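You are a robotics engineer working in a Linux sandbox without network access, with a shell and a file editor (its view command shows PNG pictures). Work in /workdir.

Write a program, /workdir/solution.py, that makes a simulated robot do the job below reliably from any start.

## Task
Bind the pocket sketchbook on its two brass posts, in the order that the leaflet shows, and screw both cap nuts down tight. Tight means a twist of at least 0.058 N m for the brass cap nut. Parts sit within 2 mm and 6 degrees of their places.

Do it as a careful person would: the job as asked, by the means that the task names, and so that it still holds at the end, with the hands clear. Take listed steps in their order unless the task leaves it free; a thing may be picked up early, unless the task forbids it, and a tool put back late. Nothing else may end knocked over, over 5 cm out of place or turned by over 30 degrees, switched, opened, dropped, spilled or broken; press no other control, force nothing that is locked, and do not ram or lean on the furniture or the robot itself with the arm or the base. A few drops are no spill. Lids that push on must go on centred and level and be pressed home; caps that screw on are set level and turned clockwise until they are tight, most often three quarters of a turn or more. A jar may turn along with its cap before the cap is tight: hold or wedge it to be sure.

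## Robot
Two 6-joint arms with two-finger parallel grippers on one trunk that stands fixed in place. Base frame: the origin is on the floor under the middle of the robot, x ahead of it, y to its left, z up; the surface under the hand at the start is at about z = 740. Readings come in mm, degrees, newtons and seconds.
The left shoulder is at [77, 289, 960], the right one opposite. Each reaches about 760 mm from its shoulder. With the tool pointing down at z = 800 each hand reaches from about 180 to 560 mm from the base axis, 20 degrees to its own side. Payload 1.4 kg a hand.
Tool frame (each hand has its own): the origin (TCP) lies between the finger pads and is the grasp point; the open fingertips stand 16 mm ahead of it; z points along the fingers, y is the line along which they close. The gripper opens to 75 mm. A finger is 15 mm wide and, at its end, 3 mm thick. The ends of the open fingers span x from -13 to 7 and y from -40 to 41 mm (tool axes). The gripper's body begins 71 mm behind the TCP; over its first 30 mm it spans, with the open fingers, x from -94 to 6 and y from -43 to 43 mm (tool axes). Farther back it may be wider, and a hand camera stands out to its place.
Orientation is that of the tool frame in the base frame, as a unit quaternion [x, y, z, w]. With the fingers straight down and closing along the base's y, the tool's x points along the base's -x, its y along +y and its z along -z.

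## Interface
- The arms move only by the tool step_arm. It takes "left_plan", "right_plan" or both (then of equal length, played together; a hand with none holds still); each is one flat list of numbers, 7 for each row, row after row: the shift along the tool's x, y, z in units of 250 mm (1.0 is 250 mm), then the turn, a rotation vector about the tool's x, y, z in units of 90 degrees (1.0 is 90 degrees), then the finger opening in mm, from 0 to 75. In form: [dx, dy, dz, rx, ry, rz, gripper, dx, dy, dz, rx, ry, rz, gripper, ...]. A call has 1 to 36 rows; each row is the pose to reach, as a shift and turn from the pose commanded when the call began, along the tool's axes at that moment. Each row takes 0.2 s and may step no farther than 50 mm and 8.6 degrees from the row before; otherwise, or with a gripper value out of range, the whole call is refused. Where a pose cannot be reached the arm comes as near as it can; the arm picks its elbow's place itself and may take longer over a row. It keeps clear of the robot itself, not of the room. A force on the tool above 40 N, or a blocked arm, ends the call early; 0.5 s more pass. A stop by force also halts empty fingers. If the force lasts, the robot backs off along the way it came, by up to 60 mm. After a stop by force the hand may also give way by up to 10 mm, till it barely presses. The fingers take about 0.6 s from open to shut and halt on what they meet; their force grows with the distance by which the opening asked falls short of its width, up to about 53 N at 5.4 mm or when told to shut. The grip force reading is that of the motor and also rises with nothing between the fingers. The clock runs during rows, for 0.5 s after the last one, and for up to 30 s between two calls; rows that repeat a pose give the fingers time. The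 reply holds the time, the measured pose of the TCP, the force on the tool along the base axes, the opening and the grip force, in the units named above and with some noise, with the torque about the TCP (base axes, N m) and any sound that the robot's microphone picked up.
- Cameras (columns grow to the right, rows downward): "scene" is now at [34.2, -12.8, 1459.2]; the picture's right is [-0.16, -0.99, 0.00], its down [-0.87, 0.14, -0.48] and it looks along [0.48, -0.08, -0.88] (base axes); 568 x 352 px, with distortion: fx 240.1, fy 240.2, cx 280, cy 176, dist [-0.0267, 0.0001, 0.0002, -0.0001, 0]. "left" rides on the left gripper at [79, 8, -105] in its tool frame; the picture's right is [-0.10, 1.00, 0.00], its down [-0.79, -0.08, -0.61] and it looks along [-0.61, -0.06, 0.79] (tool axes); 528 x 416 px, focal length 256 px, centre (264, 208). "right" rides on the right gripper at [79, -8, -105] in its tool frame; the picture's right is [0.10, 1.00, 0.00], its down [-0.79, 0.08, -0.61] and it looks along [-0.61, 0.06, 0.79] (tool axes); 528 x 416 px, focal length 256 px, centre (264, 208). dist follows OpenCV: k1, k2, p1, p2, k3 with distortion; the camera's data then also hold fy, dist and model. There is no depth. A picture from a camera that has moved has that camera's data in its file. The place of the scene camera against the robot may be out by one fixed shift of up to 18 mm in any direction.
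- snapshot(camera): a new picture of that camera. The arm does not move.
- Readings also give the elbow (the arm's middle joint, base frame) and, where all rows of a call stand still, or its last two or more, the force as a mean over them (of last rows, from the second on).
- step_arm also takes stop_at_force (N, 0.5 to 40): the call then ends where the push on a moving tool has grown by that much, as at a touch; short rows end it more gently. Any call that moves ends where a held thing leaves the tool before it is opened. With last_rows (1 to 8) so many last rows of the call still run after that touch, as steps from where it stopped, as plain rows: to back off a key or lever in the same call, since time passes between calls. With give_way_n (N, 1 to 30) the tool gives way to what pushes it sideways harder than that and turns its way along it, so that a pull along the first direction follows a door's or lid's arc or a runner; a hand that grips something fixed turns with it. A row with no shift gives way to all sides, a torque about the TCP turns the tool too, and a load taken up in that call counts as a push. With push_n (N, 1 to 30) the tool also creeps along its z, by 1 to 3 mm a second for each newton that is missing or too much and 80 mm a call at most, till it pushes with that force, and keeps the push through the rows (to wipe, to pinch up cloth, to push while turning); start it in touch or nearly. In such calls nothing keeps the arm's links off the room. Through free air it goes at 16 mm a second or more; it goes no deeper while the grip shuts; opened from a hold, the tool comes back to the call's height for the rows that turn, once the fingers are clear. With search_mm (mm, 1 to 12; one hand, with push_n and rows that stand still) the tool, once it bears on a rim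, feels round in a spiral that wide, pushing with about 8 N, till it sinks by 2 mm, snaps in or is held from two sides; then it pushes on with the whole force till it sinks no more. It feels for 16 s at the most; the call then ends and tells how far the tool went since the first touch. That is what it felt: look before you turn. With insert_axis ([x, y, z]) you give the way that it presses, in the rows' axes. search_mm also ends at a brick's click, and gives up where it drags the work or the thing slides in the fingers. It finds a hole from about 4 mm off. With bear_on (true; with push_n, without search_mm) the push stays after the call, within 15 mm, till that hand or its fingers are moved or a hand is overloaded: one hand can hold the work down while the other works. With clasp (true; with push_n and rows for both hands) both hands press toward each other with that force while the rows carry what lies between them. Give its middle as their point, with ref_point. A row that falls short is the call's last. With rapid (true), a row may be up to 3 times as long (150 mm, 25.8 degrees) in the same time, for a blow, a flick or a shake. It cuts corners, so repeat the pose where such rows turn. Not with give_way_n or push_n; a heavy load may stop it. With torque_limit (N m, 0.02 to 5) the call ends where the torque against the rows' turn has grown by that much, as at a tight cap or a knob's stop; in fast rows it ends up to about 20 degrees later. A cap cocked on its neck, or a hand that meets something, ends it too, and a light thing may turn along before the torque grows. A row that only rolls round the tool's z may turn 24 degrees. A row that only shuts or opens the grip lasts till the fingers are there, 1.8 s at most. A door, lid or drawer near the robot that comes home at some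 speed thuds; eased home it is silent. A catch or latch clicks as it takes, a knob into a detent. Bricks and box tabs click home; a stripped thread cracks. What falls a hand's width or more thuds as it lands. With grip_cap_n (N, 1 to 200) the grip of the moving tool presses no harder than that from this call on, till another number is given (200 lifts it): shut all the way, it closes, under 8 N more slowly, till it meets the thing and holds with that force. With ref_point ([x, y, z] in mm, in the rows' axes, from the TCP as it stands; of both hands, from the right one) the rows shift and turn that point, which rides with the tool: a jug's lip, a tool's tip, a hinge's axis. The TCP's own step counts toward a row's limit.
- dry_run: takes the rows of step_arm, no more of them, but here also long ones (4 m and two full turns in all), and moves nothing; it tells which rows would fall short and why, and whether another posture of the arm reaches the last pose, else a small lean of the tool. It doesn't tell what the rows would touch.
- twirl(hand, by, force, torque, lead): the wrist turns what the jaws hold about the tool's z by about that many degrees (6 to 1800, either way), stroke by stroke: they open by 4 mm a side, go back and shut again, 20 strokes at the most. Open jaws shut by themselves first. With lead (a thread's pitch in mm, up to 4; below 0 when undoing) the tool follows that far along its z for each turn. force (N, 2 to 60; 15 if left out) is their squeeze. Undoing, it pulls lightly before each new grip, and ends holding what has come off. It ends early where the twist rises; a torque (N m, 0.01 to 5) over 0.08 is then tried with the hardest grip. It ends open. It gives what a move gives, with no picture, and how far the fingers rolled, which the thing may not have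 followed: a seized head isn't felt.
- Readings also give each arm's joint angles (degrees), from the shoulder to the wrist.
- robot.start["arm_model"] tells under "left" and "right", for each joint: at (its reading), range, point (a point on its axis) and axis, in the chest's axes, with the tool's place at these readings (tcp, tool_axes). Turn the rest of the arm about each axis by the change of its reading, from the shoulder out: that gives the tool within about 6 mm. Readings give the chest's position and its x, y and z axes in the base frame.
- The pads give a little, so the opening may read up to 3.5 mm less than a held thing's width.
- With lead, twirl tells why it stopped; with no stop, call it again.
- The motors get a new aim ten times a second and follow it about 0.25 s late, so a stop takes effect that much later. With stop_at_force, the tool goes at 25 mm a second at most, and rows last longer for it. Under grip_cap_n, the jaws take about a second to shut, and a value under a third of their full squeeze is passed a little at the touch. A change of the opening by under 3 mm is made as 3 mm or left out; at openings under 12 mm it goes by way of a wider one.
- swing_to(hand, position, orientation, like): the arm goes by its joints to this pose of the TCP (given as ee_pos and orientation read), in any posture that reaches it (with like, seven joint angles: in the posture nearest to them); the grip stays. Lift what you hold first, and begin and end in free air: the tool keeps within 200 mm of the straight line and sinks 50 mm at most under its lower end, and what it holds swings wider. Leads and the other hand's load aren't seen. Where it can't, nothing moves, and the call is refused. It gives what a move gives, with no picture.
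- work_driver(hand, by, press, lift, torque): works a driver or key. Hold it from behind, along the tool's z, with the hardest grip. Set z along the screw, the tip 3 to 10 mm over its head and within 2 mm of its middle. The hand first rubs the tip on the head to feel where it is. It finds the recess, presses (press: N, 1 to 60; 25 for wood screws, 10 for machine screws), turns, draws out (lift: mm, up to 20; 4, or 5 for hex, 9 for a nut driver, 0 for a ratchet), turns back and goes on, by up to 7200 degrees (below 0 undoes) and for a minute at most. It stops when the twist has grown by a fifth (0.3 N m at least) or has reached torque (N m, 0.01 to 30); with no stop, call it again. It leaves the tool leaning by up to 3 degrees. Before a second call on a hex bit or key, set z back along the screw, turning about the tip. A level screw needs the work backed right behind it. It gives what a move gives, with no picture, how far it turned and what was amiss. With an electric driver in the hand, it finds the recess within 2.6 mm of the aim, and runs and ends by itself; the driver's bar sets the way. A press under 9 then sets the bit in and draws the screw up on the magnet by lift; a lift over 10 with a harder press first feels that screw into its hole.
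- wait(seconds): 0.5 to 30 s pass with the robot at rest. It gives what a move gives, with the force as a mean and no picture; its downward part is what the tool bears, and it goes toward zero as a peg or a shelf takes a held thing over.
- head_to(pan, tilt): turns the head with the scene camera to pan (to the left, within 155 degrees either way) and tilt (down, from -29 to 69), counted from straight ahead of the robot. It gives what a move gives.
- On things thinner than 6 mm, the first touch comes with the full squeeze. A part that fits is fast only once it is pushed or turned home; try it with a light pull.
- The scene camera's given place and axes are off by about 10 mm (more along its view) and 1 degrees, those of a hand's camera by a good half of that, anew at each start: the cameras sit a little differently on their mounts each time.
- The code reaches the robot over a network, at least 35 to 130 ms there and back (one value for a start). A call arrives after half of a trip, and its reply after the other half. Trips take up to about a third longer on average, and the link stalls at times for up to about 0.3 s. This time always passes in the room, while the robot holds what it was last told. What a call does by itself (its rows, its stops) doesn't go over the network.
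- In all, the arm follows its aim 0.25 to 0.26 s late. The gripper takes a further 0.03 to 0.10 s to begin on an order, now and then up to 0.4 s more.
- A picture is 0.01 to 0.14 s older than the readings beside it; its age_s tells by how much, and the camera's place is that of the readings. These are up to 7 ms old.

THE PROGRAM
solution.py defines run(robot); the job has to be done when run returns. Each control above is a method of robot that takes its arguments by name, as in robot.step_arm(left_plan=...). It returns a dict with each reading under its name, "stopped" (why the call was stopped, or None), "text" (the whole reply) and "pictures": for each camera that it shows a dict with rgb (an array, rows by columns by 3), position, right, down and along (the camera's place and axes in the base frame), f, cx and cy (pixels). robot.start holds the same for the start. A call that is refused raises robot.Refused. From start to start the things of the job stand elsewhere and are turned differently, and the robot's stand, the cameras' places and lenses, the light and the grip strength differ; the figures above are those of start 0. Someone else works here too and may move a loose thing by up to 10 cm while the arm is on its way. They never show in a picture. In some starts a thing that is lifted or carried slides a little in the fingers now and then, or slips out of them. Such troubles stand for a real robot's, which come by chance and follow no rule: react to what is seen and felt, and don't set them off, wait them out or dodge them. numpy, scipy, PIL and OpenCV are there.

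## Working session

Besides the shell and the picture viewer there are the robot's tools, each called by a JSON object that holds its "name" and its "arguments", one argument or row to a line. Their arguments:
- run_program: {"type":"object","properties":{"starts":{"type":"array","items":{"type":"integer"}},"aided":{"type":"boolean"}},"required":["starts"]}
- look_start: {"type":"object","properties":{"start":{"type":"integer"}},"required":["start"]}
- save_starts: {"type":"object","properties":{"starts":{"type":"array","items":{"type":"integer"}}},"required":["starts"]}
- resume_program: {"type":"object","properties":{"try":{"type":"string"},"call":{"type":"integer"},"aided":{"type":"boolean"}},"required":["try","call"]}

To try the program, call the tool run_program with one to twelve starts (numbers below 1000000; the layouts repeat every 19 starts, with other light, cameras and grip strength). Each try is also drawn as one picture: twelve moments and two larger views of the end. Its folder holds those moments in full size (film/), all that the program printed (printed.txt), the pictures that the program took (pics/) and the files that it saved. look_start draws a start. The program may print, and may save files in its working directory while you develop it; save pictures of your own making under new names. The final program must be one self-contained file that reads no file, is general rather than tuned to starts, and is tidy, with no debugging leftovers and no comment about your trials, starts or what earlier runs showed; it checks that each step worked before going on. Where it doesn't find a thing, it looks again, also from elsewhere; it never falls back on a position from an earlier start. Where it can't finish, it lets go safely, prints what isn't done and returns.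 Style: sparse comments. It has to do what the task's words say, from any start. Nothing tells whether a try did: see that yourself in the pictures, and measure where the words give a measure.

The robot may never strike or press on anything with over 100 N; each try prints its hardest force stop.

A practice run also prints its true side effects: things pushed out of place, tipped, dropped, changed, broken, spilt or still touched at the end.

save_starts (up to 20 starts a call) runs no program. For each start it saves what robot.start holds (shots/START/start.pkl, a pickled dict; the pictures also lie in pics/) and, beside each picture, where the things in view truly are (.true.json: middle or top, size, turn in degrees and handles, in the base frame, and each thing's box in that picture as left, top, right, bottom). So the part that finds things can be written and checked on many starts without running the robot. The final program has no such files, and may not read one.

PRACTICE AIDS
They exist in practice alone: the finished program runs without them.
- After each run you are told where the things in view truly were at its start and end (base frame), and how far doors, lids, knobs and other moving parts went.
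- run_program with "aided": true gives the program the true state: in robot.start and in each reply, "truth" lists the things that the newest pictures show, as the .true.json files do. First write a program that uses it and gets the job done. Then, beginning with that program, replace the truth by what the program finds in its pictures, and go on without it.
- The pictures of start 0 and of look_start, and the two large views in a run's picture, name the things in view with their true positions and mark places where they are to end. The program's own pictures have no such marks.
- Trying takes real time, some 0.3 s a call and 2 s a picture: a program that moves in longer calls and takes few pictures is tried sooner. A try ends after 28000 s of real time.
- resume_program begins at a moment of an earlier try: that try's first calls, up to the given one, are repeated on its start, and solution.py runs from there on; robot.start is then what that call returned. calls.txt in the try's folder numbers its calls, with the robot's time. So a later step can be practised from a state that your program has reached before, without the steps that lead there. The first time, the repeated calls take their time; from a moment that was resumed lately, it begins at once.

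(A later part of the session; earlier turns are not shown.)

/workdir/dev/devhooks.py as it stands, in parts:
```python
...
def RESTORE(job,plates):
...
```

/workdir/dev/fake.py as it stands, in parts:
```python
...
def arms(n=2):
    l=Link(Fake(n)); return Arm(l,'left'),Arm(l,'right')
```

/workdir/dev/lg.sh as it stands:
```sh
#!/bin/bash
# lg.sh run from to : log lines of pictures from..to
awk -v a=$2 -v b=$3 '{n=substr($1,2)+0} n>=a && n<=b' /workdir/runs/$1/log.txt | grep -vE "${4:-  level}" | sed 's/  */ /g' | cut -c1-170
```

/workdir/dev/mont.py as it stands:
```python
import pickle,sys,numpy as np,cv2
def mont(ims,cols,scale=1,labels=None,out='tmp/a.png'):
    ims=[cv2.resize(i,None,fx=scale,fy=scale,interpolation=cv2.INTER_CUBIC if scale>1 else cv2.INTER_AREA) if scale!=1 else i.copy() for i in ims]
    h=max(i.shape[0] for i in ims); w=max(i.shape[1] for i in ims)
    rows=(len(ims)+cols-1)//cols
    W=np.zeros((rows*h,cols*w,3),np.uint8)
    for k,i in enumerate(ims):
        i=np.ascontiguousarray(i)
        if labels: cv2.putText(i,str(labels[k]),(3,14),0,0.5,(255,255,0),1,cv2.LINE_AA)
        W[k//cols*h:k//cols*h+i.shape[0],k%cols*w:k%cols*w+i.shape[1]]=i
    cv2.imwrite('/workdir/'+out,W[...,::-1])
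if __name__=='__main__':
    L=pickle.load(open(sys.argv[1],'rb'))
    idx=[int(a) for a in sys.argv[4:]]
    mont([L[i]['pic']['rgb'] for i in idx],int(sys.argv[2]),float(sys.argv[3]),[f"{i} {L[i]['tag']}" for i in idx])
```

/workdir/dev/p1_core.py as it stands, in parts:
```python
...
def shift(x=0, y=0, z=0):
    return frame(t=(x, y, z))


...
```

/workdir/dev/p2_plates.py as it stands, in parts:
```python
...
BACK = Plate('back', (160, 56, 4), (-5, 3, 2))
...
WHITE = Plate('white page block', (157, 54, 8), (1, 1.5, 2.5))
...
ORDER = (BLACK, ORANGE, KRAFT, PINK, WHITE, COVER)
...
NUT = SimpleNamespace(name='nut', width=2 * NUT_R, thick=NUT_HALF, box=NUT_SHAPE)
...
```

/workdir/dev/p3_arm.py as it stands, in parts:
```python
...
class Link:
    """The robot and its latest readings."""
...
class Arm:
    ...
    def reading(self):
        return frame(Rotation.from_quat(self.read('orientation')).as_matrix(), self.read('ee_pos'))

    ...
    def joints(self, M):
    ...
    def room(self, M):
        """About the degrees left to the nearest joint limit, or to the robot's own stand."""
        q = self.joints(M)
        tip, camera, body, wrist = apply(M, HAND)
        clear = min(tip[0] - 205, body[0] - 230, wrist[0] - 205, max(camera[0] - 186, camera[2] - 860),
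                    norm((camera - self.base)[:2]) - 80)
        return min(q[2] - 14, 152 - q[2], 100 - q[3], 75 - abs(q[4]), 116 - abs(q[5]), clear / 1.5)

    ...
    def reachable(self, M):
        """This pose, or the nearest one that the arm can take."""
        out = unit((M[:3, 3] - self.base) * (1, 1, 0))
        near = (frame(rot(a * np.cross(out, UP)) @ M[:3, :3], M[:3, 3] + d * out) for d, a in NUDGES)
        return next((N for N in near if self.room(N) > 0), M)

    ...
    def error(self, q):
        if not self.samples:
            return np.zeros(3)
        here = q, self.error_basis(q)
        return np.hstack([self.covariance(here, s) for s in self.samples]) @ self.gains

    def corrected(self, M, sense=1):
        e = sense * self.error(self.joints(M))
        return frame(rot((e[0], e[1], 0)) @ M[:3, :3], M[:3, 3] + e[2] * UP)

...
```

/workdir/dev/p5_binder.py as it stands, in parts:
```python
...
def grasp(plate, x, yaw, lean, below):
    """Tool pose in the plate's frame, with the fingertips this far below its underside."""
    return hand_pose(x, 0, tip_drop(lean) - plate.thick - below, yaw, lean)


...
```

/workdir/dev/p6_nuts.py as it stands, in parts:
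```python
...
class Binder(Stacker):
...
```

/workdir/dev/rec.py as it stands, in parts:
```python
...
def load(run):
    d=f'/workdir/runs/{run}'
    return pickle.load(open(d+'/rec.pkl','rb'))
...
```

View /workdir/tmp/a.png

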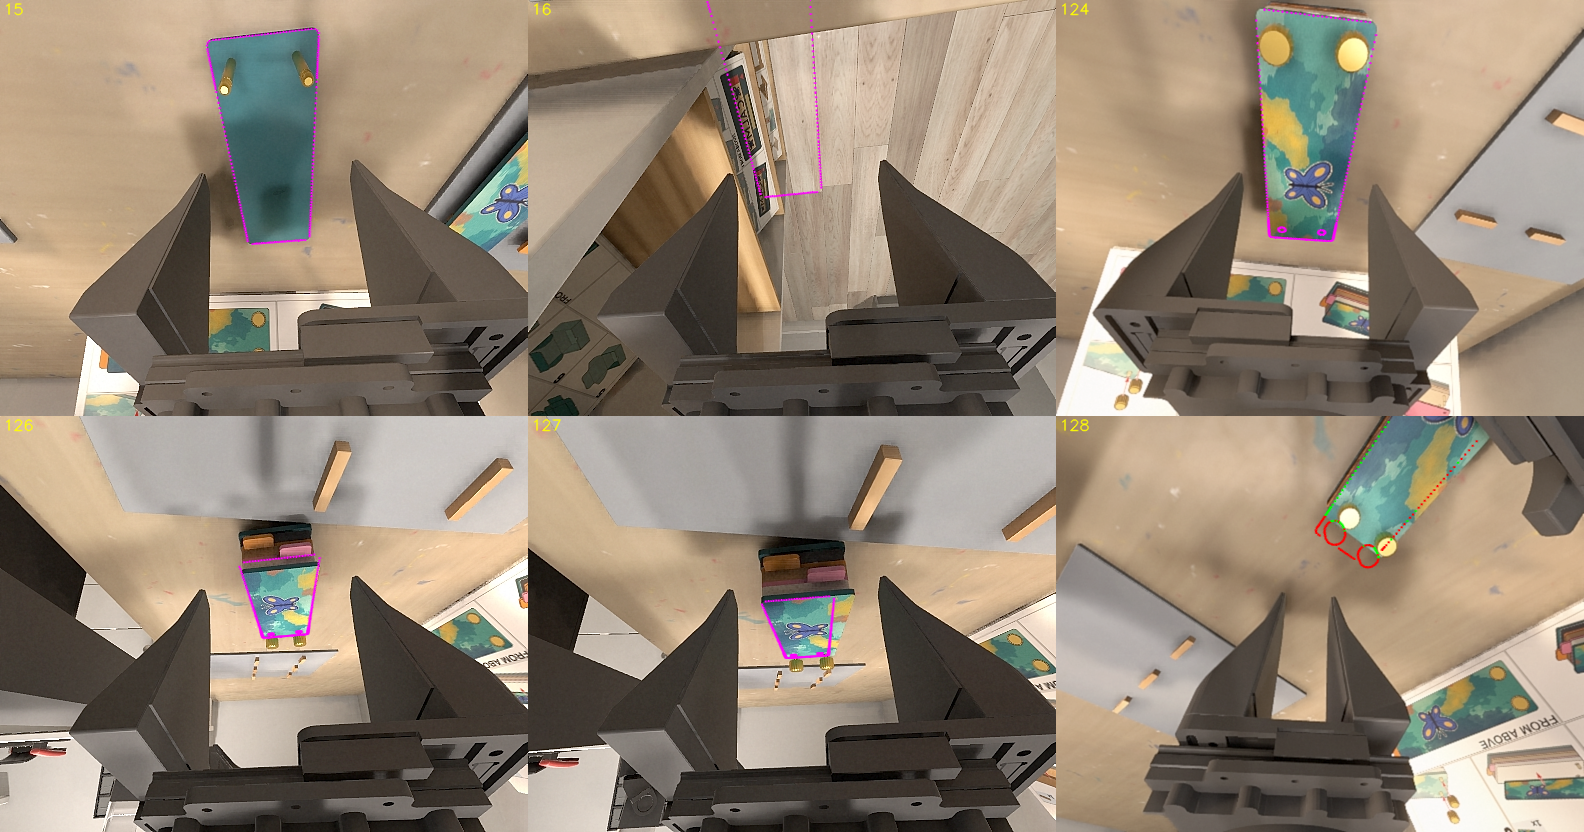

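```bash
cd /workdir && dev/lg.sh 033_start4 100 132 "  level|held nut|  end|sight" | cut -c1-150; echo; dev/lg.sh 033_start4 132 252 "  level|held nut|  end|sight|found|triang" | cut -c1-150 | head -50
```

```text
p100 c289 track 0.93 141 [-0.01 0.37 0.39 -0.16] E [-0.58 1.58 3.44 0.33 0.11 0.26] [0.5, -0.4, -0.1]
p101 c291 track 0.96 136 [-0.01 0.21 0.48 -0.06] E [ 0.15 -0.01 2.21 0.2 0.21 0.01] [0.7, -0.1, 0.3]
p102 c293 track 0.96 140 [-0.01 0.08 0.36 -0.05] E [ 0.29 -0.15 3.1 0.14 0.11 -0.15] [2.2, -1.9, -0.9]
p103 c295 track 0.96 120 [ 0.36 0.59 0.67 -0.17] E [ 1.01 -0.31 -7.2 -0.02 0.17 -0.07] [-0.7, 1.2, 2.1]
p103 c295 twist [0.04] -0.47 16.5 [1.7, -1.5, 0.9] [-0.8 3.69 -1.84]
p104 c300 see painted cover 0.83 0.31 [ 2.63 3.53 4.57 0.09 2.05 -1.45]
p104 c300 CKPT 300 t 517.5 00:31:00
p107 c311 triangulated [ 317.42 -374.34 749.51]
p107 c311 inspect [ 317.08 -374.22 750.51] [0. 0. 1.] 1.0 1.0 0.57 746.0
p108 c315 in tool -1.0 -0.88 42.06 [0.8, 0.4, 1.4]
p109 c317 in tool -0.65 -1.94 25.49 [0.2, 0.7, -0.5]
p110 c319 in tool 2.06 -1.45 12.07 [1.3, 0.5, 2.8]
p111 c321 in tool 1.23 -1.05 12.18 [0.5, 0.8, 3.2]
p111 c321 touch 1.32 12.08 [1.5, 0.9, 5.8]
p111 c321 width 14.8
p113 c330 book 0.84 0.96 0.56 5 [ 4.85 -4.42 -9.63 -0.26 -0.94 -2.25]
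p114 c332 book 0.83 0.99 0.46 5 [-6.58 -2.64 11.47 0.21 4.13 -0.05]
p115 c334 book 0.8 0.97 0.38 5 [-0.17 -0.78 4.06 0.18 0.64 -0.7 ]
p116 c336 book 0.71 0.88 0.31 5 [-1.29 1.26 3.9 -0.16 0.54 -0.48]
p117 c338 track 0.92 134 [-0.98 -0.12 0.27 -0.1 ] E [-1.28 1.94 0.75 0.25 0.42 0.18] [-3.8, -4.0, -0.3]
p118 c340 track 0.9 135 [0.47 0.75 0.69 0.14] E [-1.34 1.57 1.31 -0.06 0.1 -0.15] [3.4, 2.4, -0.1]
p119 c342 track 0.93 144 [ 0.66 -1.07 0.2 0.17] E [ 0.21 0.81 4.66 -0.41 -0.16 -0.12] [-0.2, -0.1, 0.6]
p120 c344 track 0.83 132 [ 2.8 -3.9 -2.02 2.37] E [ 3.06 1.96 -2.9 -0.1 -0.24 -2.57] [0.4, -0.8, 0.6]
p120 c344 twist [0.01] -0.39 16.4 [1.0, 2.5, 1.6] [ 1.4 1.36 -0.9 ]
p121 c349 see painted cover 0.95 0.12 [-4.23 3.85 2.58 -0.26 0.25 -1.42]
p121 c349 CKPT 349 t 604.4 00:32:55
p121 c349 relocate back 0.26 left 70.0 [ 0. -6. 0.] to [348.6 19.84 744. ] -110.0
p122 c354 see painted cover 0.96 0.16 [ 139.42 6.42 -2.06 0.49 -0.04 -178.3 ]
p123 c356 see painted cover 0.95 0.18 [-0.56 -0.43 -2.22 -0.23 -0.28 0.03]
p123 c356 down [ 0.31 -1.1 -2.34 0.2 -0.09 0.02] [-0.6, 0.6, 2.3]
p123 c356 width 54.9 32.4
p124 c369 see painted cover 0.92 0.05 [-3.22 -1.19 -2.12 0.93 0.75 0.5 ]
p124 c369 CKPT 369 t 646.6 00:34:02
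p125 c374 see painted cover 0.84 0.34 [ 4.09 4.87 0.88 0.79 0.36 -1.84]
p126 c378 see painted cover 0.79 0.51 [ 0.31 0.19 0.06 0.49 0.12 -0.04]
p126 c378 clamp 54.9 [-1.32 0.84 -0.83 0.16 0.1 0.14] [-0.4, -0.8, 3.5]
p127 c384 book 0.84 0.97 0.54 5 [-1.46 -1.77 -4.38 2.87 0.94 2.12]
p128 c386 book 0.84 0.97 0.54 5 [-2.21 4.27 -3.92 3.29 0.02 0.27]
p129 c388 book 0.85 0.97 0.58 1 [ 0.74 1.45 -1.53 0.38 0.24 -0.01]
p129 c388 post in tool [-0.18 0.04 33.9 ] [351.29 19.5 ] -108.91
p130 c390 book 0.83 0.95 0.54 1 [ 0.46 0.38 -0.7 0.32 0.07 -0. ]
p130 c390 post in tool [ 0.41 0.85 13.19] [351.45 18.96] -108.91
p131 c392 book 0.84 0.96 0.57 1 [ 1.5 -0.84 -0.58 0.29 0.05 -0.3 ]
p131 c392 post in tool [ 0.86 0.6 12.15] [350.13 17.82] -109.2
p131 c392 TROUBLE the nut is not on its post
p131 c392 twist_nut < screw_down < tighten < next_step < run

p139 c417 nuts 0.25@388,-28 0.20@384,-352 0.20@383,-268 0.20@383,-289 0.20@384,-186 0.19@385,371
p139 c417 CKPT 417 t 738.6 00:36:44
p145 c440 inspect [385.52 -41.97 748.15] [-0.05 -0.95 0.31] 2.84 4.49 0.17 740.0
p145 c440 CKPT 440 t 785.2 00:37:21
p151 c464 CKPT 464 t 836.8 00:38:01
p157 c488 inspect [ 478.78 -204.93 753.13] [0.74 0. 0.67] 3.4 5.66 0.0 746.0
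p157 c488 CKPT 488 t 886.4 00:38:44
p163 c512 inspect [ 479.42 -268.37 751.9 ] [0.74 0. 0.67] 3.71 6.69 0.0 746.0
p163 c512 CKPT 512 t 936.2 00:39:28
p169 c536 inspect [ 479.8 -266.5 752.48] [0.74 0. 0.67] 3.39 6.76 0.0 746.0
p169 c536 CKPT 536 t 986.0 00:40:10
p177 c555 nuts 0.35@387,-28 0.27@385,-186 0.26@382,-269 0.24@357,36 0.24@411,206 0.23@385,-209
p183 c578 inspect [385.34 -42.26 748.59] [ 0.05 -0.95 0.31] 2.63 4.24 0.19 740.0
p183 c578 right right -70 -34 -71.24 to [ 375. -120. 740.] 89.76 32 6.76
p184 c583 in tool 0.84 1.76 43.93 [0.1, 0.6, 1.4]
p185 c585 CKPT 585 t 1082.4 00:41:32
p191 c609 inspect [381.77 -42.66 748.31] [-0.03 -0.98 0.21] 2.61 4.5 0.2 740.0
p191 c609 right right -80 -34 -77.76 to [ 375. -120. 740.] 89.76 32 10.27
p192 c614 CKPT 614 t 1146.8 00:42:12
p194 c622 CKPT 622 t 1164.3 00:42:25
p200 c646 inspect [ 480.04 -267.23 752.28] [0.81 0. 0.59] 3.57 6.44 0.0 746.0
p200 c646 CKPT 646 t 1213.7 00:43:02
p206 c670 inspect [ 479.49 -291.54 751.55] [0.74 0.1 0.67] 4.24 7.67 0.0 746.0
p206 c670 CKPT 670 t 1263.4 00:43:45
p208 c677 CKPT 677 t 1277.1 00:43:56
p214 c701 inspect [494.38 306.33 748.98] [0.8 0.1 0.59] 3.39 6.36 0.0 746.0
p214 c701 CKPT 701 t 1327.0 00:44:35
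p222 c721 nuts 0.22@373,-40 0.21@383,-290 0.21@382,-268 0.20@383,-353 0.20@385,-185 0.20@388,348
p228 c744 inspect [377.34 -41.73 747.23] [ 0.03 -1. 0. ] 3.28 4.95 0.13 740.0
p228 c744 CKPT 744 t 1411.1 00:45:49
p234 c768 inspect [ 479.43 -292.24 751.48] [0.74 0.1 0.67] 3.81 5.77 0.0 746.0
p234 c768 CKPT 768 t 1462.0 00:46:30
p240 c792 CKPT 792 t 1511.2 00:47:14
p246 c816 inspect [ 484.4 -351.25 744.7 ] [0.81 0. 0.59] 2.23 6.58 0.0 746.0
p246 c816 right right 0 -8 -54.0 to [ 360. -120. 740.] 90.98 32 14.22
p247 c820 in tool 2.3 0.45 41.69 [-0.2, -0.3, -0.4]
p248 c822 in tool 0.7 1.95 26.18 [-3.0, 0.1, 0.8]
p249 c824 in tool 1.68 1.87 24.82 [2.2, 0.0, 5.3]
p250 c826 in tool 1.63 2.09 24.79 [-2.2, 1.5, 5.3]
p250 c826 touch 1.68 24.48 [-2.3, 0.7, 6.6]
p250 c826 width 0.0
p250 c826 TROUBLE the fingers missed the nut
p250 c826 take_nut < cap_next < next_step < run
```

```bash
cd /workdir && dev/lg.sh 033_start4 86 99 "  end|sight" | cut -c1-150;  python3 dev/rec.py 033_start4 4 1.3 130,40,430,300 87 96 97 103 104 113 114 116 120 121 126 131
```

```text
p86 c250 track 1.0 32 [ 0.42 -0.84 0.07 0.41] E [-1.24 0.32 -3.8 -0.02 0.08 -0.25] [-0.1, 0.7, 0.5]
p86 c250 release 3.62 [1.3 0.18 0.18 0.12 0.17 0.25] [-0.1, 0.7, 0.5]
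p87 c253 book 0.93 0.99 0.5 1 [ 0.61 1.13 4.23 -0.41 2.98 -0.29]
p87 c253 level left [ 0.98 -2.85] -3.39 had [ 2.21 -3.38 -6.46]
p87 c253 CKPT 253 t 435.7 00:29:20
p90 c264 triangulated [308.91 159.06 749.81]
p90 c264 inspect [308.73 159.33 750.81] [0. 0. 1.] 1.17 1.17 0.59 746.0
p91 c268 in tool -0.89 -0.14 43.85 [0.8, -0.6, 0.9]
p92 c270 in tool -2.16 -0.66 25.17 [-1.3, 1.2, 0.9]
p93 c272 in tool 0.73 -0.36 12.2 [2.0, -1.0, 1.7]
p93 c272 touch 0.88 12.0 [0.9, 0.0, 4.0]
p93 c272 width 14.8
p94 c276 held nut 1.0 19 [ 1.32 -0.1 11.95] free [ 1.3 -0.18 12.03]
p95 c279 held nut 1.0 20 [ 1.31 -0.09 11.96] free [ 1.05 -0.09 12.36]
p95 c279 book 0.82 0.88 0.42 5 [-3.04 3.99 9.97 -0.63 1.31 1.3 ]
p95 c279 level left [ 0.89 -1.16] -9.81 had [ 1.96 -2.55 1.74]
p96 c281 held nut 1.0 20 [ 1.28 -0.13 11.96] free [ 0.77 -0.19 12.73]
p96 c281 book 0.9 0.96 0.54 1 [ 0.16 -0.43 8.37 0.28 3.55 -0.44]
p96 c281 level left [ 0.47 -3.53] -8.65 had [ 2.1 -2.71 -0.51]
p97 c283 held nut 1.0 20 [ 1.25 -0.17 11.96] free [ 0.61 -0.22 12.95]
p97 c283 book 0.73 0.78 0.46 5 [-0.76 -1.43 2.33 -0.01 0.39 0.7 ]
p98 c285 held nut 1.0 20 [ 1.5 -0.11 11.96] free [ 2.04 -0.05 11.11]
p98 c285 book 0.64 0.71 0.23 5 [-3. -1.24 3.95 0. 0.78 -0.12]
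p99 c287 held nut 1.0 20 [ 1.42 0.04 11.95] free [ 2.6 0.13 10.13]
p99 c287 track 0.91 141 [-0.21 -0.29 0.47 -0.07] E [-0.73 0.64 2.83 0.38 0.26 0.08] [1.1, 0.2, 0.2]
```

View /workdir/tmp/a.png

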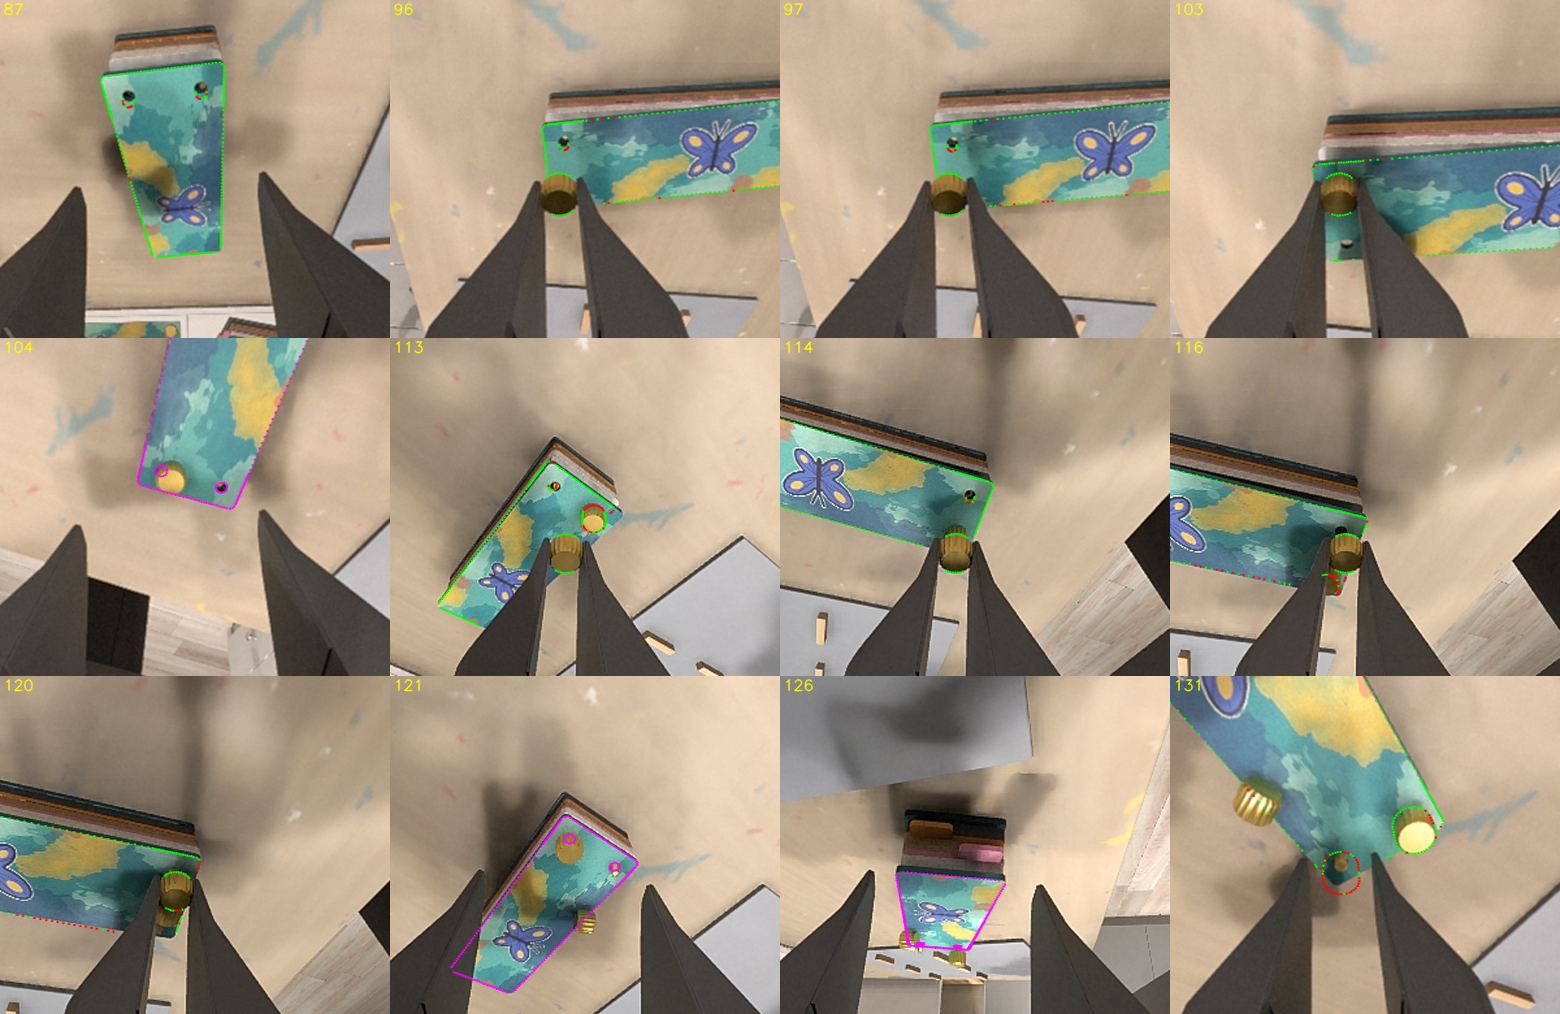

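```bash
cd /workdir && for s in 0 6 10 13 1 3 7 9 5; do echo "== $s"; grep -E " inspect | right (left|right) | put |touch|width 1|width 0" runs/033_start$s/log.txt | sed 's/  */ /g' | cut -c1-130 | head -14; done; dev/lg.sh 033_start13 9 11;  dev/lg.sh 033_start13 158 165
```

```text
== 0
p91 c257 inspect [298.97 164.04 747.5 ] [-1. 0.05 0. ] 2.63 2.99 0.2 740.0
p91 c257 right left -10 8 90.0 to [330. 90. 740.] 22.14 -34 18.23
p94 c265 touch -0.13 11.22 [-1.7, 0.7, 5.1]
p94 c265 width 14.4
p94 c265 put [ 3.23 1.35 -1.11 -0.16 0.44 -0.22] [-2.3, 0.8, 3.2]
p97 c288 inspect [320.07 85.61 747.5 ] [0.95 0.3 0. ] 2.26 2.87 -0.13 740.0
p97 c288 right left 30 24 90.0 to [315. 75. 740.] 18.59 -34 8.35
p100 c294 touch 0.6 11.26 [0.1, 0.2, 6.0]
p100 c294 width 14.8
p100 c294 put [ 2.51 -0.9 -3.67 0.39 0.18 0.08] [-0.9, 0.2, 3.1]
p103 c315 inspect [321.42 74.53 746. ] [0. 0. 1.] 1.01 1.01 0.53 740.0
p106 c324 touch 1.65 12.26 [1.9, 2.2, 1.6]
p106 c324 width 14.8
p121 c365 inspect [ 371.65 -215.08 749.45] [0. 0. 1.] 1.67 1.67 0.56 746.0
== 6
p93 c269 inspect [ 412.1 -147.32 747.92] [0.05 0.5 0.87] 1.42 2.88 0.57 740.0
p93 c269 right right 90 -8 -29.86 to [ 375. -180. 746.] 20.82 24 3.61
p96 c275 touch 1.6 9.38 [0.2, 0.3, 1.5]
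p96 c275 width 14.6
p96 c275 put [-0.2 -0.08 -0.92 -0.12 0.18 0.1 ] [-1.0, -0.4, 5.8]
p99 c296 inspect [ 373.15 -179.77 749.84] [0. 0. 1.] 1.34 1.34 0.59 746.0
p102 c304 touch 0.78 11.24 [0.8, 0.4, 4.4]
p102 c304 width 14.6
p118 c348 inspect [409.01 252.39 752. ] [0. 0. 1.] 0.77 0.77 0.6 746.0
p121 c356 touch 0.75 10.54 [0.0, 0.3, 3.2]
p121 c356 width 14.9
p123 c364 put [-0.06 0.33 -1.79 0.24 -0.22 -0.08] [-0.4, 0.5, 4.3]
p134 c402 inspect [345.9 106.17 747.07] [0. 0. 1.] 1.33 1.33 0.6 740.0
p137 c410 touch -0.12 10.56 [2.0, -0.8, 3.0]
== 10
p100 c275 inspect [223.23 267.1 746.18] [-0.5 0. 0.87] 1.67 3.41 0.58 740.0
p100 c275 right left 0 -8 30.0 to [345. 120. 740.] 27.75 -34 6.52
p104 c285 touch 1.98 18.99 [2.2, 0.1, 18.9]
p104 c285 width 14.8
p104 c285 put [ 5.76 0.47 -2.54 -0.04 1. -0.28] [-0.9, 0.4, 5.0]
p107 c311 inspect [336.27 124. 745.94] [0. 0. 1.] 1.16 1.34 0.57 740.0
p110 c319 touch 1.04 11.69 [-0.4, 0.3, 6.1]
p110 c319 width 14.8
p115 c335 put [ 0.61 0.89 2.42 -0.28 0.16 0.16] [0.6, 0.3, 1.8]
p126 c374 inspect [314.52 78.56 744.52] [0. 0. 1.] 1.26 1.47 0.59 740.0
p130 c392 inspect [315.07 78.59 743.23] [0. 0. 1.] 1.17 1.25 0.59 740.0
p134 c410 inspect [315.04 78.47 742.91] [0. 0. 1.] 1.2 1.45 0.6 740.0
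p138 c428 inspect [315.22 78.3 742.15] [0. 0. 1.] 1.18 1.46 0.6 740.0
p142 c446 inspect [315.08 78.51 742.94] [0. 0. 1.] 1.35 1.44 0.6 740.0
== 13
p119 c342 inspect [405.37 166.41 752. ] [0. 0. 1.] 0.96 0.96 0.59 746.0
p122 c350 touch 1.66 12.17 [1.9, 0.2, 4.5]
p122 c350 width 14.8
p127 c363 put [ 1.64 -0.09 2.85 0.03 0.06 0.59] [-0.1, 0.7, 1.0]
p138 c402 inspect [359.77 106.72 740.28] [0. 0. 1.] 1.25 1.25 0.58 740.0
p142 c412 touch 0.92 12.95 [-0.4, 1.6, 6.2]
p142 c412 width 14.8
p161 c472 inspect [ 587.06 -202.06 747.98] [0.74 0. 0.67] 2.47 5.93 0.0 746.0
p161 c472 right right 0 16 -48.0 to [ 390. -225. 746.] 12.79 32 15.33
p165 c482 touch 1.04 20.86 [-0.6, 0.0, 8.6]
p165 c482 width 0.0
p179 c531 inspect [ 590.16 -292.58 747.62] [0.81 0. 0.59] 2.83 6.39 0.0 746.0
p183 c547 inspect [ 585.39 -265.16 752.18] [0.81 0. 0.59] 3.25 5.8 0.0 746.0
p185 c557 go < travel < inspect < cap_next < next_step < run
== 1
p90 c268 inspect [ 402.82 -241.6 746. ] [0. 0. 1.] 1.21 1.21 0.56 740.0
p93 c274 touch -0.48 9.56 [0.5, -0.1, 1.2]
p93 c274 width 14.6
p107 c314 inspect [294.99 156.49 746. ] [0. 0. 1.] 1.26 1.34 0.47 740.0
p111 c326 touch -0.28 15.58 [0.3, 3.4, 4.5]
p111 c326 width 14.6
p115 c339 put [ 2.45 -2.97 -0.63 0.74 0.5 0.65] [-0.2, -1.8, 1.2]
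p126 c376 inspect [319.23 -78.79 744.43] [0. 0. 1.] 1.81 1.81 0.51 740.0
p129 c384 touch -0.19 8.72 [0.1, -0.6, 2.1]
p129 c384 width 14.8
== 3
p91 c256 inspect [ 243.14 -247.76 752. ] [0. 0. 1.] 1.65 1.65 0.6 746.0
p94 c262 touch -0.98 9.79 [-2.2, -0.3, 3.3]
p94 c262 width 15.0
p109 c304 inspect [226.05 163.78 747.59] [0. 0. 1.] 1.83 2.16 0.59 740.0
p113 c314 touch 2.83 14.47 [0.2, -1.5, 12.0]
p113 c314 width 14.6
== 7
p90 c258 inspect [310.25 207.12 752. ] [0. 0. 1.] 1.04 1.04 0.6 746.0
p93 c266 touch 0.71 11.2 [-0.1, 0.8, 4.1]
p93 c266 width 15.0
p106 c306 inspect [ 297.72 -283.63 744.35] [0. 0. 1.] 1.22 1.28 0.51 746.0
p110 c316 touch 0.42 17.49 [0.7, 1.3, 13.8]
p110 c316 width 14.8
== 9
p125 c350 inspect [ 304.36 -386.78 745.41] [0. 0. 1.] 1.23 1.23 0.54 740.0
p129 c364 inspect [ 252.51 -395.52 745.67] [0. 0. 1.] 1.22 1.52 0.57 740.0
p132 c372 touch 0.42 10.87 [1.3, -0.3, 5.0]
p132 c372 width 14.6
p146 c413 inspect [280.68 201.86 745.22] [0. 0. 1.] 1.1 1.1 0.6 740.0
p149 c421 touch 1.71 12.55 [0.4, 1.6, 7.3]
p149 c421 width 14.8
== 5
p84 c245 inspect [ 270.21 -240.22 752. ] [0. 0. 1.] 1.31 1.31 0.6 746.0
p87 c253 touch 0.8 10.8 [-0.5, -0.1, 4.1]
p87 c253 width 14.8
p99 c288 inspect [291.66 366.83 752. ] [0. 0. 1.] 0.88 0.88 0.53 746.0
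p102 c296 touch 0.22 10.72 [-1.2, 1.1, 4.9]
p102 c296 width 14.8
p9 c20 found back [451. -39. 743.] 0.94
p9 c20 found black page block [ 535. -361. 767.] 0.8
p9 c20 found pink divider [ 535. -277. 759.] 0.92
p9 c20 found white page block [ 534. -194. 766.] 0.85
p9 c20 found orange divider [518. 294. 758.] 0.85
p9 c20 found kraft page block [496. 376. 762.] 0.81
p9 c20 found painted cover [538. 211. 756.] 0.85
p9 c20 nuts 1.03@401,157 0.15@299,-81 0.12@459,317 0.11@560,-396 0.10@279,-346 0.10@237,354
p9 c20 CKPT 20 t 41.9 00:20:21
p9 c20 relocate back 0.42 left 50.0 [ 0. -6. 0.] to [347.05 3.02 744. ] 10.0
p10 c24 see back 0.98 0.82 [ -1.76 -21.17 6.09 0.15 1.12 -1.04]
p11 c27 see back 0.98 0.88 [-0.36 0.2 2.15 -0.41 0.16 0.03]
p11 c27 TROUBLE the left arm does not reach its goal
p11 c27 go < pick < relocate < stack_next < next_step < run
p158 c459 sight 3.72 5.57 [ 583.7 -203.74 752.05] 2.3 5
p159 c463 sight 1.97 5.56 [ 586.21 -203.07 751.55] 4.79 4
p160 c468 sight 3.59 7.05 [ 586.47 -202.14 751.37] 0.98 4
p161 c472 sight 3.41 7.7 [ 486.37 -176.34 750.31] 103.36 6
p161 c472 end 0.08 0.91
p161 c472 end -0.11 1.02
p161 c472 triangulated [ 588.08 -201.62 746.98]
p161 c472 inspect [ 587.06 -202.06 747.98] [0.74 0. 0.67] 2.47 5.93 0.0 746.0
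p161 c472 right right 0 16 -48.0 to [ 390. -225. 746.] 12.79 32 15.33
p162 c476 sight 1.87 5.81 [ 587.22 -202.32 748.11] 0.33 1
p162 c476 in tool -0.93 -0.58 40.01 [0.8, 0.4, -1.1]
p163 c478 sight 1.42 5.34 [ 587.48 -202.17 748.13] 0.24 1
p163 c478 in tool 1.43 -1.25 25.7 [0.3, -0.8, 1.1]
p164 c480 sight 1.39 6.36 [ 587.05 -203.26 747.88] 1.25 1
p164 c480 in tool 0.84 -1.75 21.91 [-0.1, 1.1, 7.2]
p165 c482 sight 1.4 5.33 [ 586.84 -203.28 747.86] 0.16 1
p165 c482 in tool 0.79 -1.6 21.76 [0.9, 1.0, 5.6]
p165 c482 touch 1.04 20.86 [-0.6, 0.0, 8.6]
p165 c482 width 0.0
p165 c482 TROUBLE the fingers missed the nut
p165 c482 take_nut < cap_next < next_step < run
```

```bash
cd /workdir && python3 - <<'E'
import pickle,numpy as np
s=pickle.load(open('shots/0/start.pkl','rb'))
m=s['arm_model']['left']; print({k:m[k] for k in m if k in('at','range')})
E
grep -n "joint 4" runs/033_start12/calls.txt | head -3 | cut -c1-600; sed -n 40,45p runs/033_start12/calls.txt | cut -c1-400
```

```text
{'at': [31.93, 17.42, 0.0, 90.13, 72.29, 90.17, 31.88], 'range': [[-148.0, 173.0], [-88.0, 118.0], [0.0, 0.0], [2.0, 175.0], [-88.0, 88.0], [2.0, 178.0], [-118.0, 118.0]]}
40 84.7 s step_arm
41 84.8 s snapshot
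42 87.1 s step_arm
43 89.3 s step_arm
44 90.7 s step_arm
45 92.1 s step_arm
```

```bash
cd /workdir && cat dev/fake.py | head -30; cat > dev/t_j.py <<'E'
from rec import *
import types
s=pickle.load(open('/workdir/shots/12/start.pkl','rb'))
link=Link(types.SimpleNamespace(start=s))
for side in('left','right'):
    a=Arm(link,side); print(a.joints(a.reading()), s[side+'_joint angles'], a.links,a.offset,a.base,a.wrist)
CK=pickle.load(open('/workdir/runs/033_start12/ckpt.pkl','rb'))
P={p.name:p for p in (BACK,NUT)+ORDER}
def restore(run,c,start):
    s=pickle.load(open(f'/workdir/shots/{start}/start.pkl','rb'))
    job=Binder(types.SimpleNamespace(start=s)); import base64
    devhooks._STATE=base64.b64encode(pickle.load(open(f'/workdir/runs/{run}/ckpt.pkl','rb'))[c]); RESTORE(job,(BACK,NUT)+ORDER); devhooks._STATE=None
    return job
job=restore('033_start12',41,12); a=job.arms[0]
W=job.table.places[BACK]; G=grasp(BACK,50,0,6,1); goal=a.reachable(W@G@shift(z=-75))
print('from',a.joints(a.aim),'to',a.joints(goal),a.joints(a.corrected(goal,-1)),a.error(a.joints(goal)))
job=restore('033_start12',229,12); a=job.arms[1]
W=job.table.places[WHITE]; G=grasp(WHITE,90,180,-6,3.5)
for b in (0,30,75):
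    goal=a.reachable(W@G@shift(z=-b)); print(b,a.room(goal),a.joints(goal),a.joints(a.corrected(goal,-1)),a.error(a.joints(goal)))
E
cd dev && python3 t_j.py
```

```text
from rec import *
class Fake:
    def __init__(s,n=2): s.start=pickle.load(open(f'/workdir/shots/{n}/start.pkl','rb'))
def arms(n=2):
    l=Link(Fake(n)); return Arm(l,'left'),Arm(l,'right')
[-29.87  75.93  69.17  96.78   0.26  29.75] [29.8, 14.1, 0.0, 82.9, 83.0, 90.2, 29.8] (np.float64(264.0425344523113), np.float64(252.20630444142355), np.float64(74.07808778647762)) 19.982242116439277 [ 60.1 300.  960.1] [ -44.      0.03 -166.26]
[ 18.25  73.42  77.71  86.5    0.14 -18.25] [18.3, 16.6, 0.0, 91.4, 72.8, 89.8, 18.2] (np.float64(264.02054844273), np.float64(252.26941947053356), np.float64(74.03452674486581)) 20.017242567346777 [  60.1 -300.   960.1] [ -44.07    0.02 -166.35]
from [ -26.39   26.32   34.52   90.06  -28.52 -105.23] to [-36.68  37.58  48.31  78.92   5.99  86.63] [-36.87  34.71  43.55  82.99   6.52  86.83] [-1.72 -1.41  2.53]
0 2.645221286479188 [ 5.69 13.33 16.65 87.65  0.7  -5.99] [  5.58   4.3    0.   100.26   1.05  -5.86] [ 0.13 -5.    1.32]
30 7.7001106267539825 [ 5.65 19.6  21.7  83.87  0.76 -5.96] [ 5.53  7.99  0.   98.98  1.13 -5.85] [ 0.13 -5.03  2.78]
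75 2.724986758701938 [ 5.58 22.23 16.72 91.48  0.76 -5.89] [  5.47  12.86   0.   103.83   1.12  -5.79] [ 0.12 -5.01  2.86]
```

```bash
cd /workdir && dev/lg.sh 033_start10 97 104 "  end" | cut -c1-140; dev/lg.sh 033_start10 124 131 | cut -c1-140; grep -h " sight " runs/033_start{0,6,10,1,3,7,9,5}/log.txt | awk '{print $4,$5}' | sort -n -k2 | tail -12 | tr '\n' ';'; grep -h "found black" runs/033_start3/log.txt | head -2; python3 dev/rec.py 033_start10 3 1 98 101 103 104 126 127
```

```text
p97 c264 book 0.86 0.95 0.27 5 [ 2.94 -0.59 7.55 0.37 3.94 -0.1 ]
p97 c264 level left [ 0.4 -3.94] -6.39 had [ 0.69 -3.79 -1. ]
p97 c264 CKPT 264 t 454.4 00:29:11
p98 c267 sight 1.07 3.82 [223.34 266.56 746. ] 7.67 1
p99 c271 sight 1.14 2.95 [221.19 268.59 746. ] 2.96 1
p100 c275 sight 0.93 3.46 [225.28 266.08 746.08] 4.8 1
p100 c275 triangulated [223.48 266.85 745.18]
p100 c275 inspect [223.23 267.1 746.18] [-0.5 0. 0.87] 1.67 3.41 0.58 740.0
p100 c275 right left 0 -8 30.0 to [345. 120. 740.] 27.75 -34 6.52
p101 c279 sight 0.76 3.23 [223.01 264.94 746.26] 2.17 1
p101 c279 in tool 1.86 -1.77 42.36 [-0.7, 0.2, 0.6]
p102 c281 sight 1.49 3.47 [222.51 265.03 746.39] 0.58 1
p102 c281 in tool 0.52 0.42 24.1 [-0.4, -0.5, 0.9]
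p103 c283 sight 0.98 3.41 [223.54 265.04 746.59] 1.02 1
p103 c283 in tool 2.06 0.64 19.12 [1.7, 0.3, 11.7]
p104 c285 sight 1.04 3.41 [223.68 265.1 746.15] 0.1 1
p104 c285 in tool 2.0 0.68 19.1 [1.7, 0.5, 13.2]
p104 c285 touch 1.98 18.99 [2.2, 0.1, 18.9]
p104 c285 width 14.8
p104 c285 put [ 5.76 0.47 -2.54 -0.04 1. -0.28] [-0.9, 0.4, 5.0]
p104 c285 CKPT 299 t 523.3 00:30:24
p124 c366 sight 0.77 1.03 [313.67 78.88 746.28] 1.91 3
p125 c370 sight 1.14 1.59 [314.18 81.05 746.19] 2.23 3
p126 c374 sight 1.36 1.79 [314.54 76.98 746.17] 4.09 1
p126 c374 end -0.9 1.01
p126 c374 end -0.91 0.99
p126 c374 end -0.9 1.0
p126 c374 triangulated [314.65 78.23 743.52]
p126 c374 inspect [314.52 78.56 744.52] [0. 0. 1.] 1.26 1.47 0.59 740.0
p127 c379 sight 4.08 5.54 [316.43 79.33 745.34] 2.22 0
p127 c379 CKPT 379 t 684.9 00:33:18
p128 c384 sight 0.69 1.06 [314.56 78.31 744.7 ] 0.31 3
p129 c388 sight 1.26 1.51 [314.68 81.45 744.69] 3.15 3
p130 c392 sight 1.18 1.18 [314.87 77.05 744.89] 4.41 1
p130 c392 end -0.9 0.99
p130 c392 end -0.91 1.03
p130 c392 end -0.9 1.04
p130 c392 triangulated [315.18 78.28 742.23]
p130 c392 inspect [315.07 78.59 743.23] [0. 0. 1.] 1.17 1.25 0.59 740.0
p131 c397 sight 3.86 7.12 [316.56 80.24 744.39] 2.51 0
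p131 c397 CKPT 397 t 727.8 00:33:51
2.89 6.63;4.05 6.72;4.37 6.88;4.14 6.9;3.86 7.12;3.44 7.27;4.01 8.64;4.14 9.36;4.79 9.54;4.5 9.68;5.51 11.12;5.96 14.45;p10 c21   found black page block [377. 486. 783.] 0.74
p24 c60   found black page block [ 387. -416.  760.] 0.72
```

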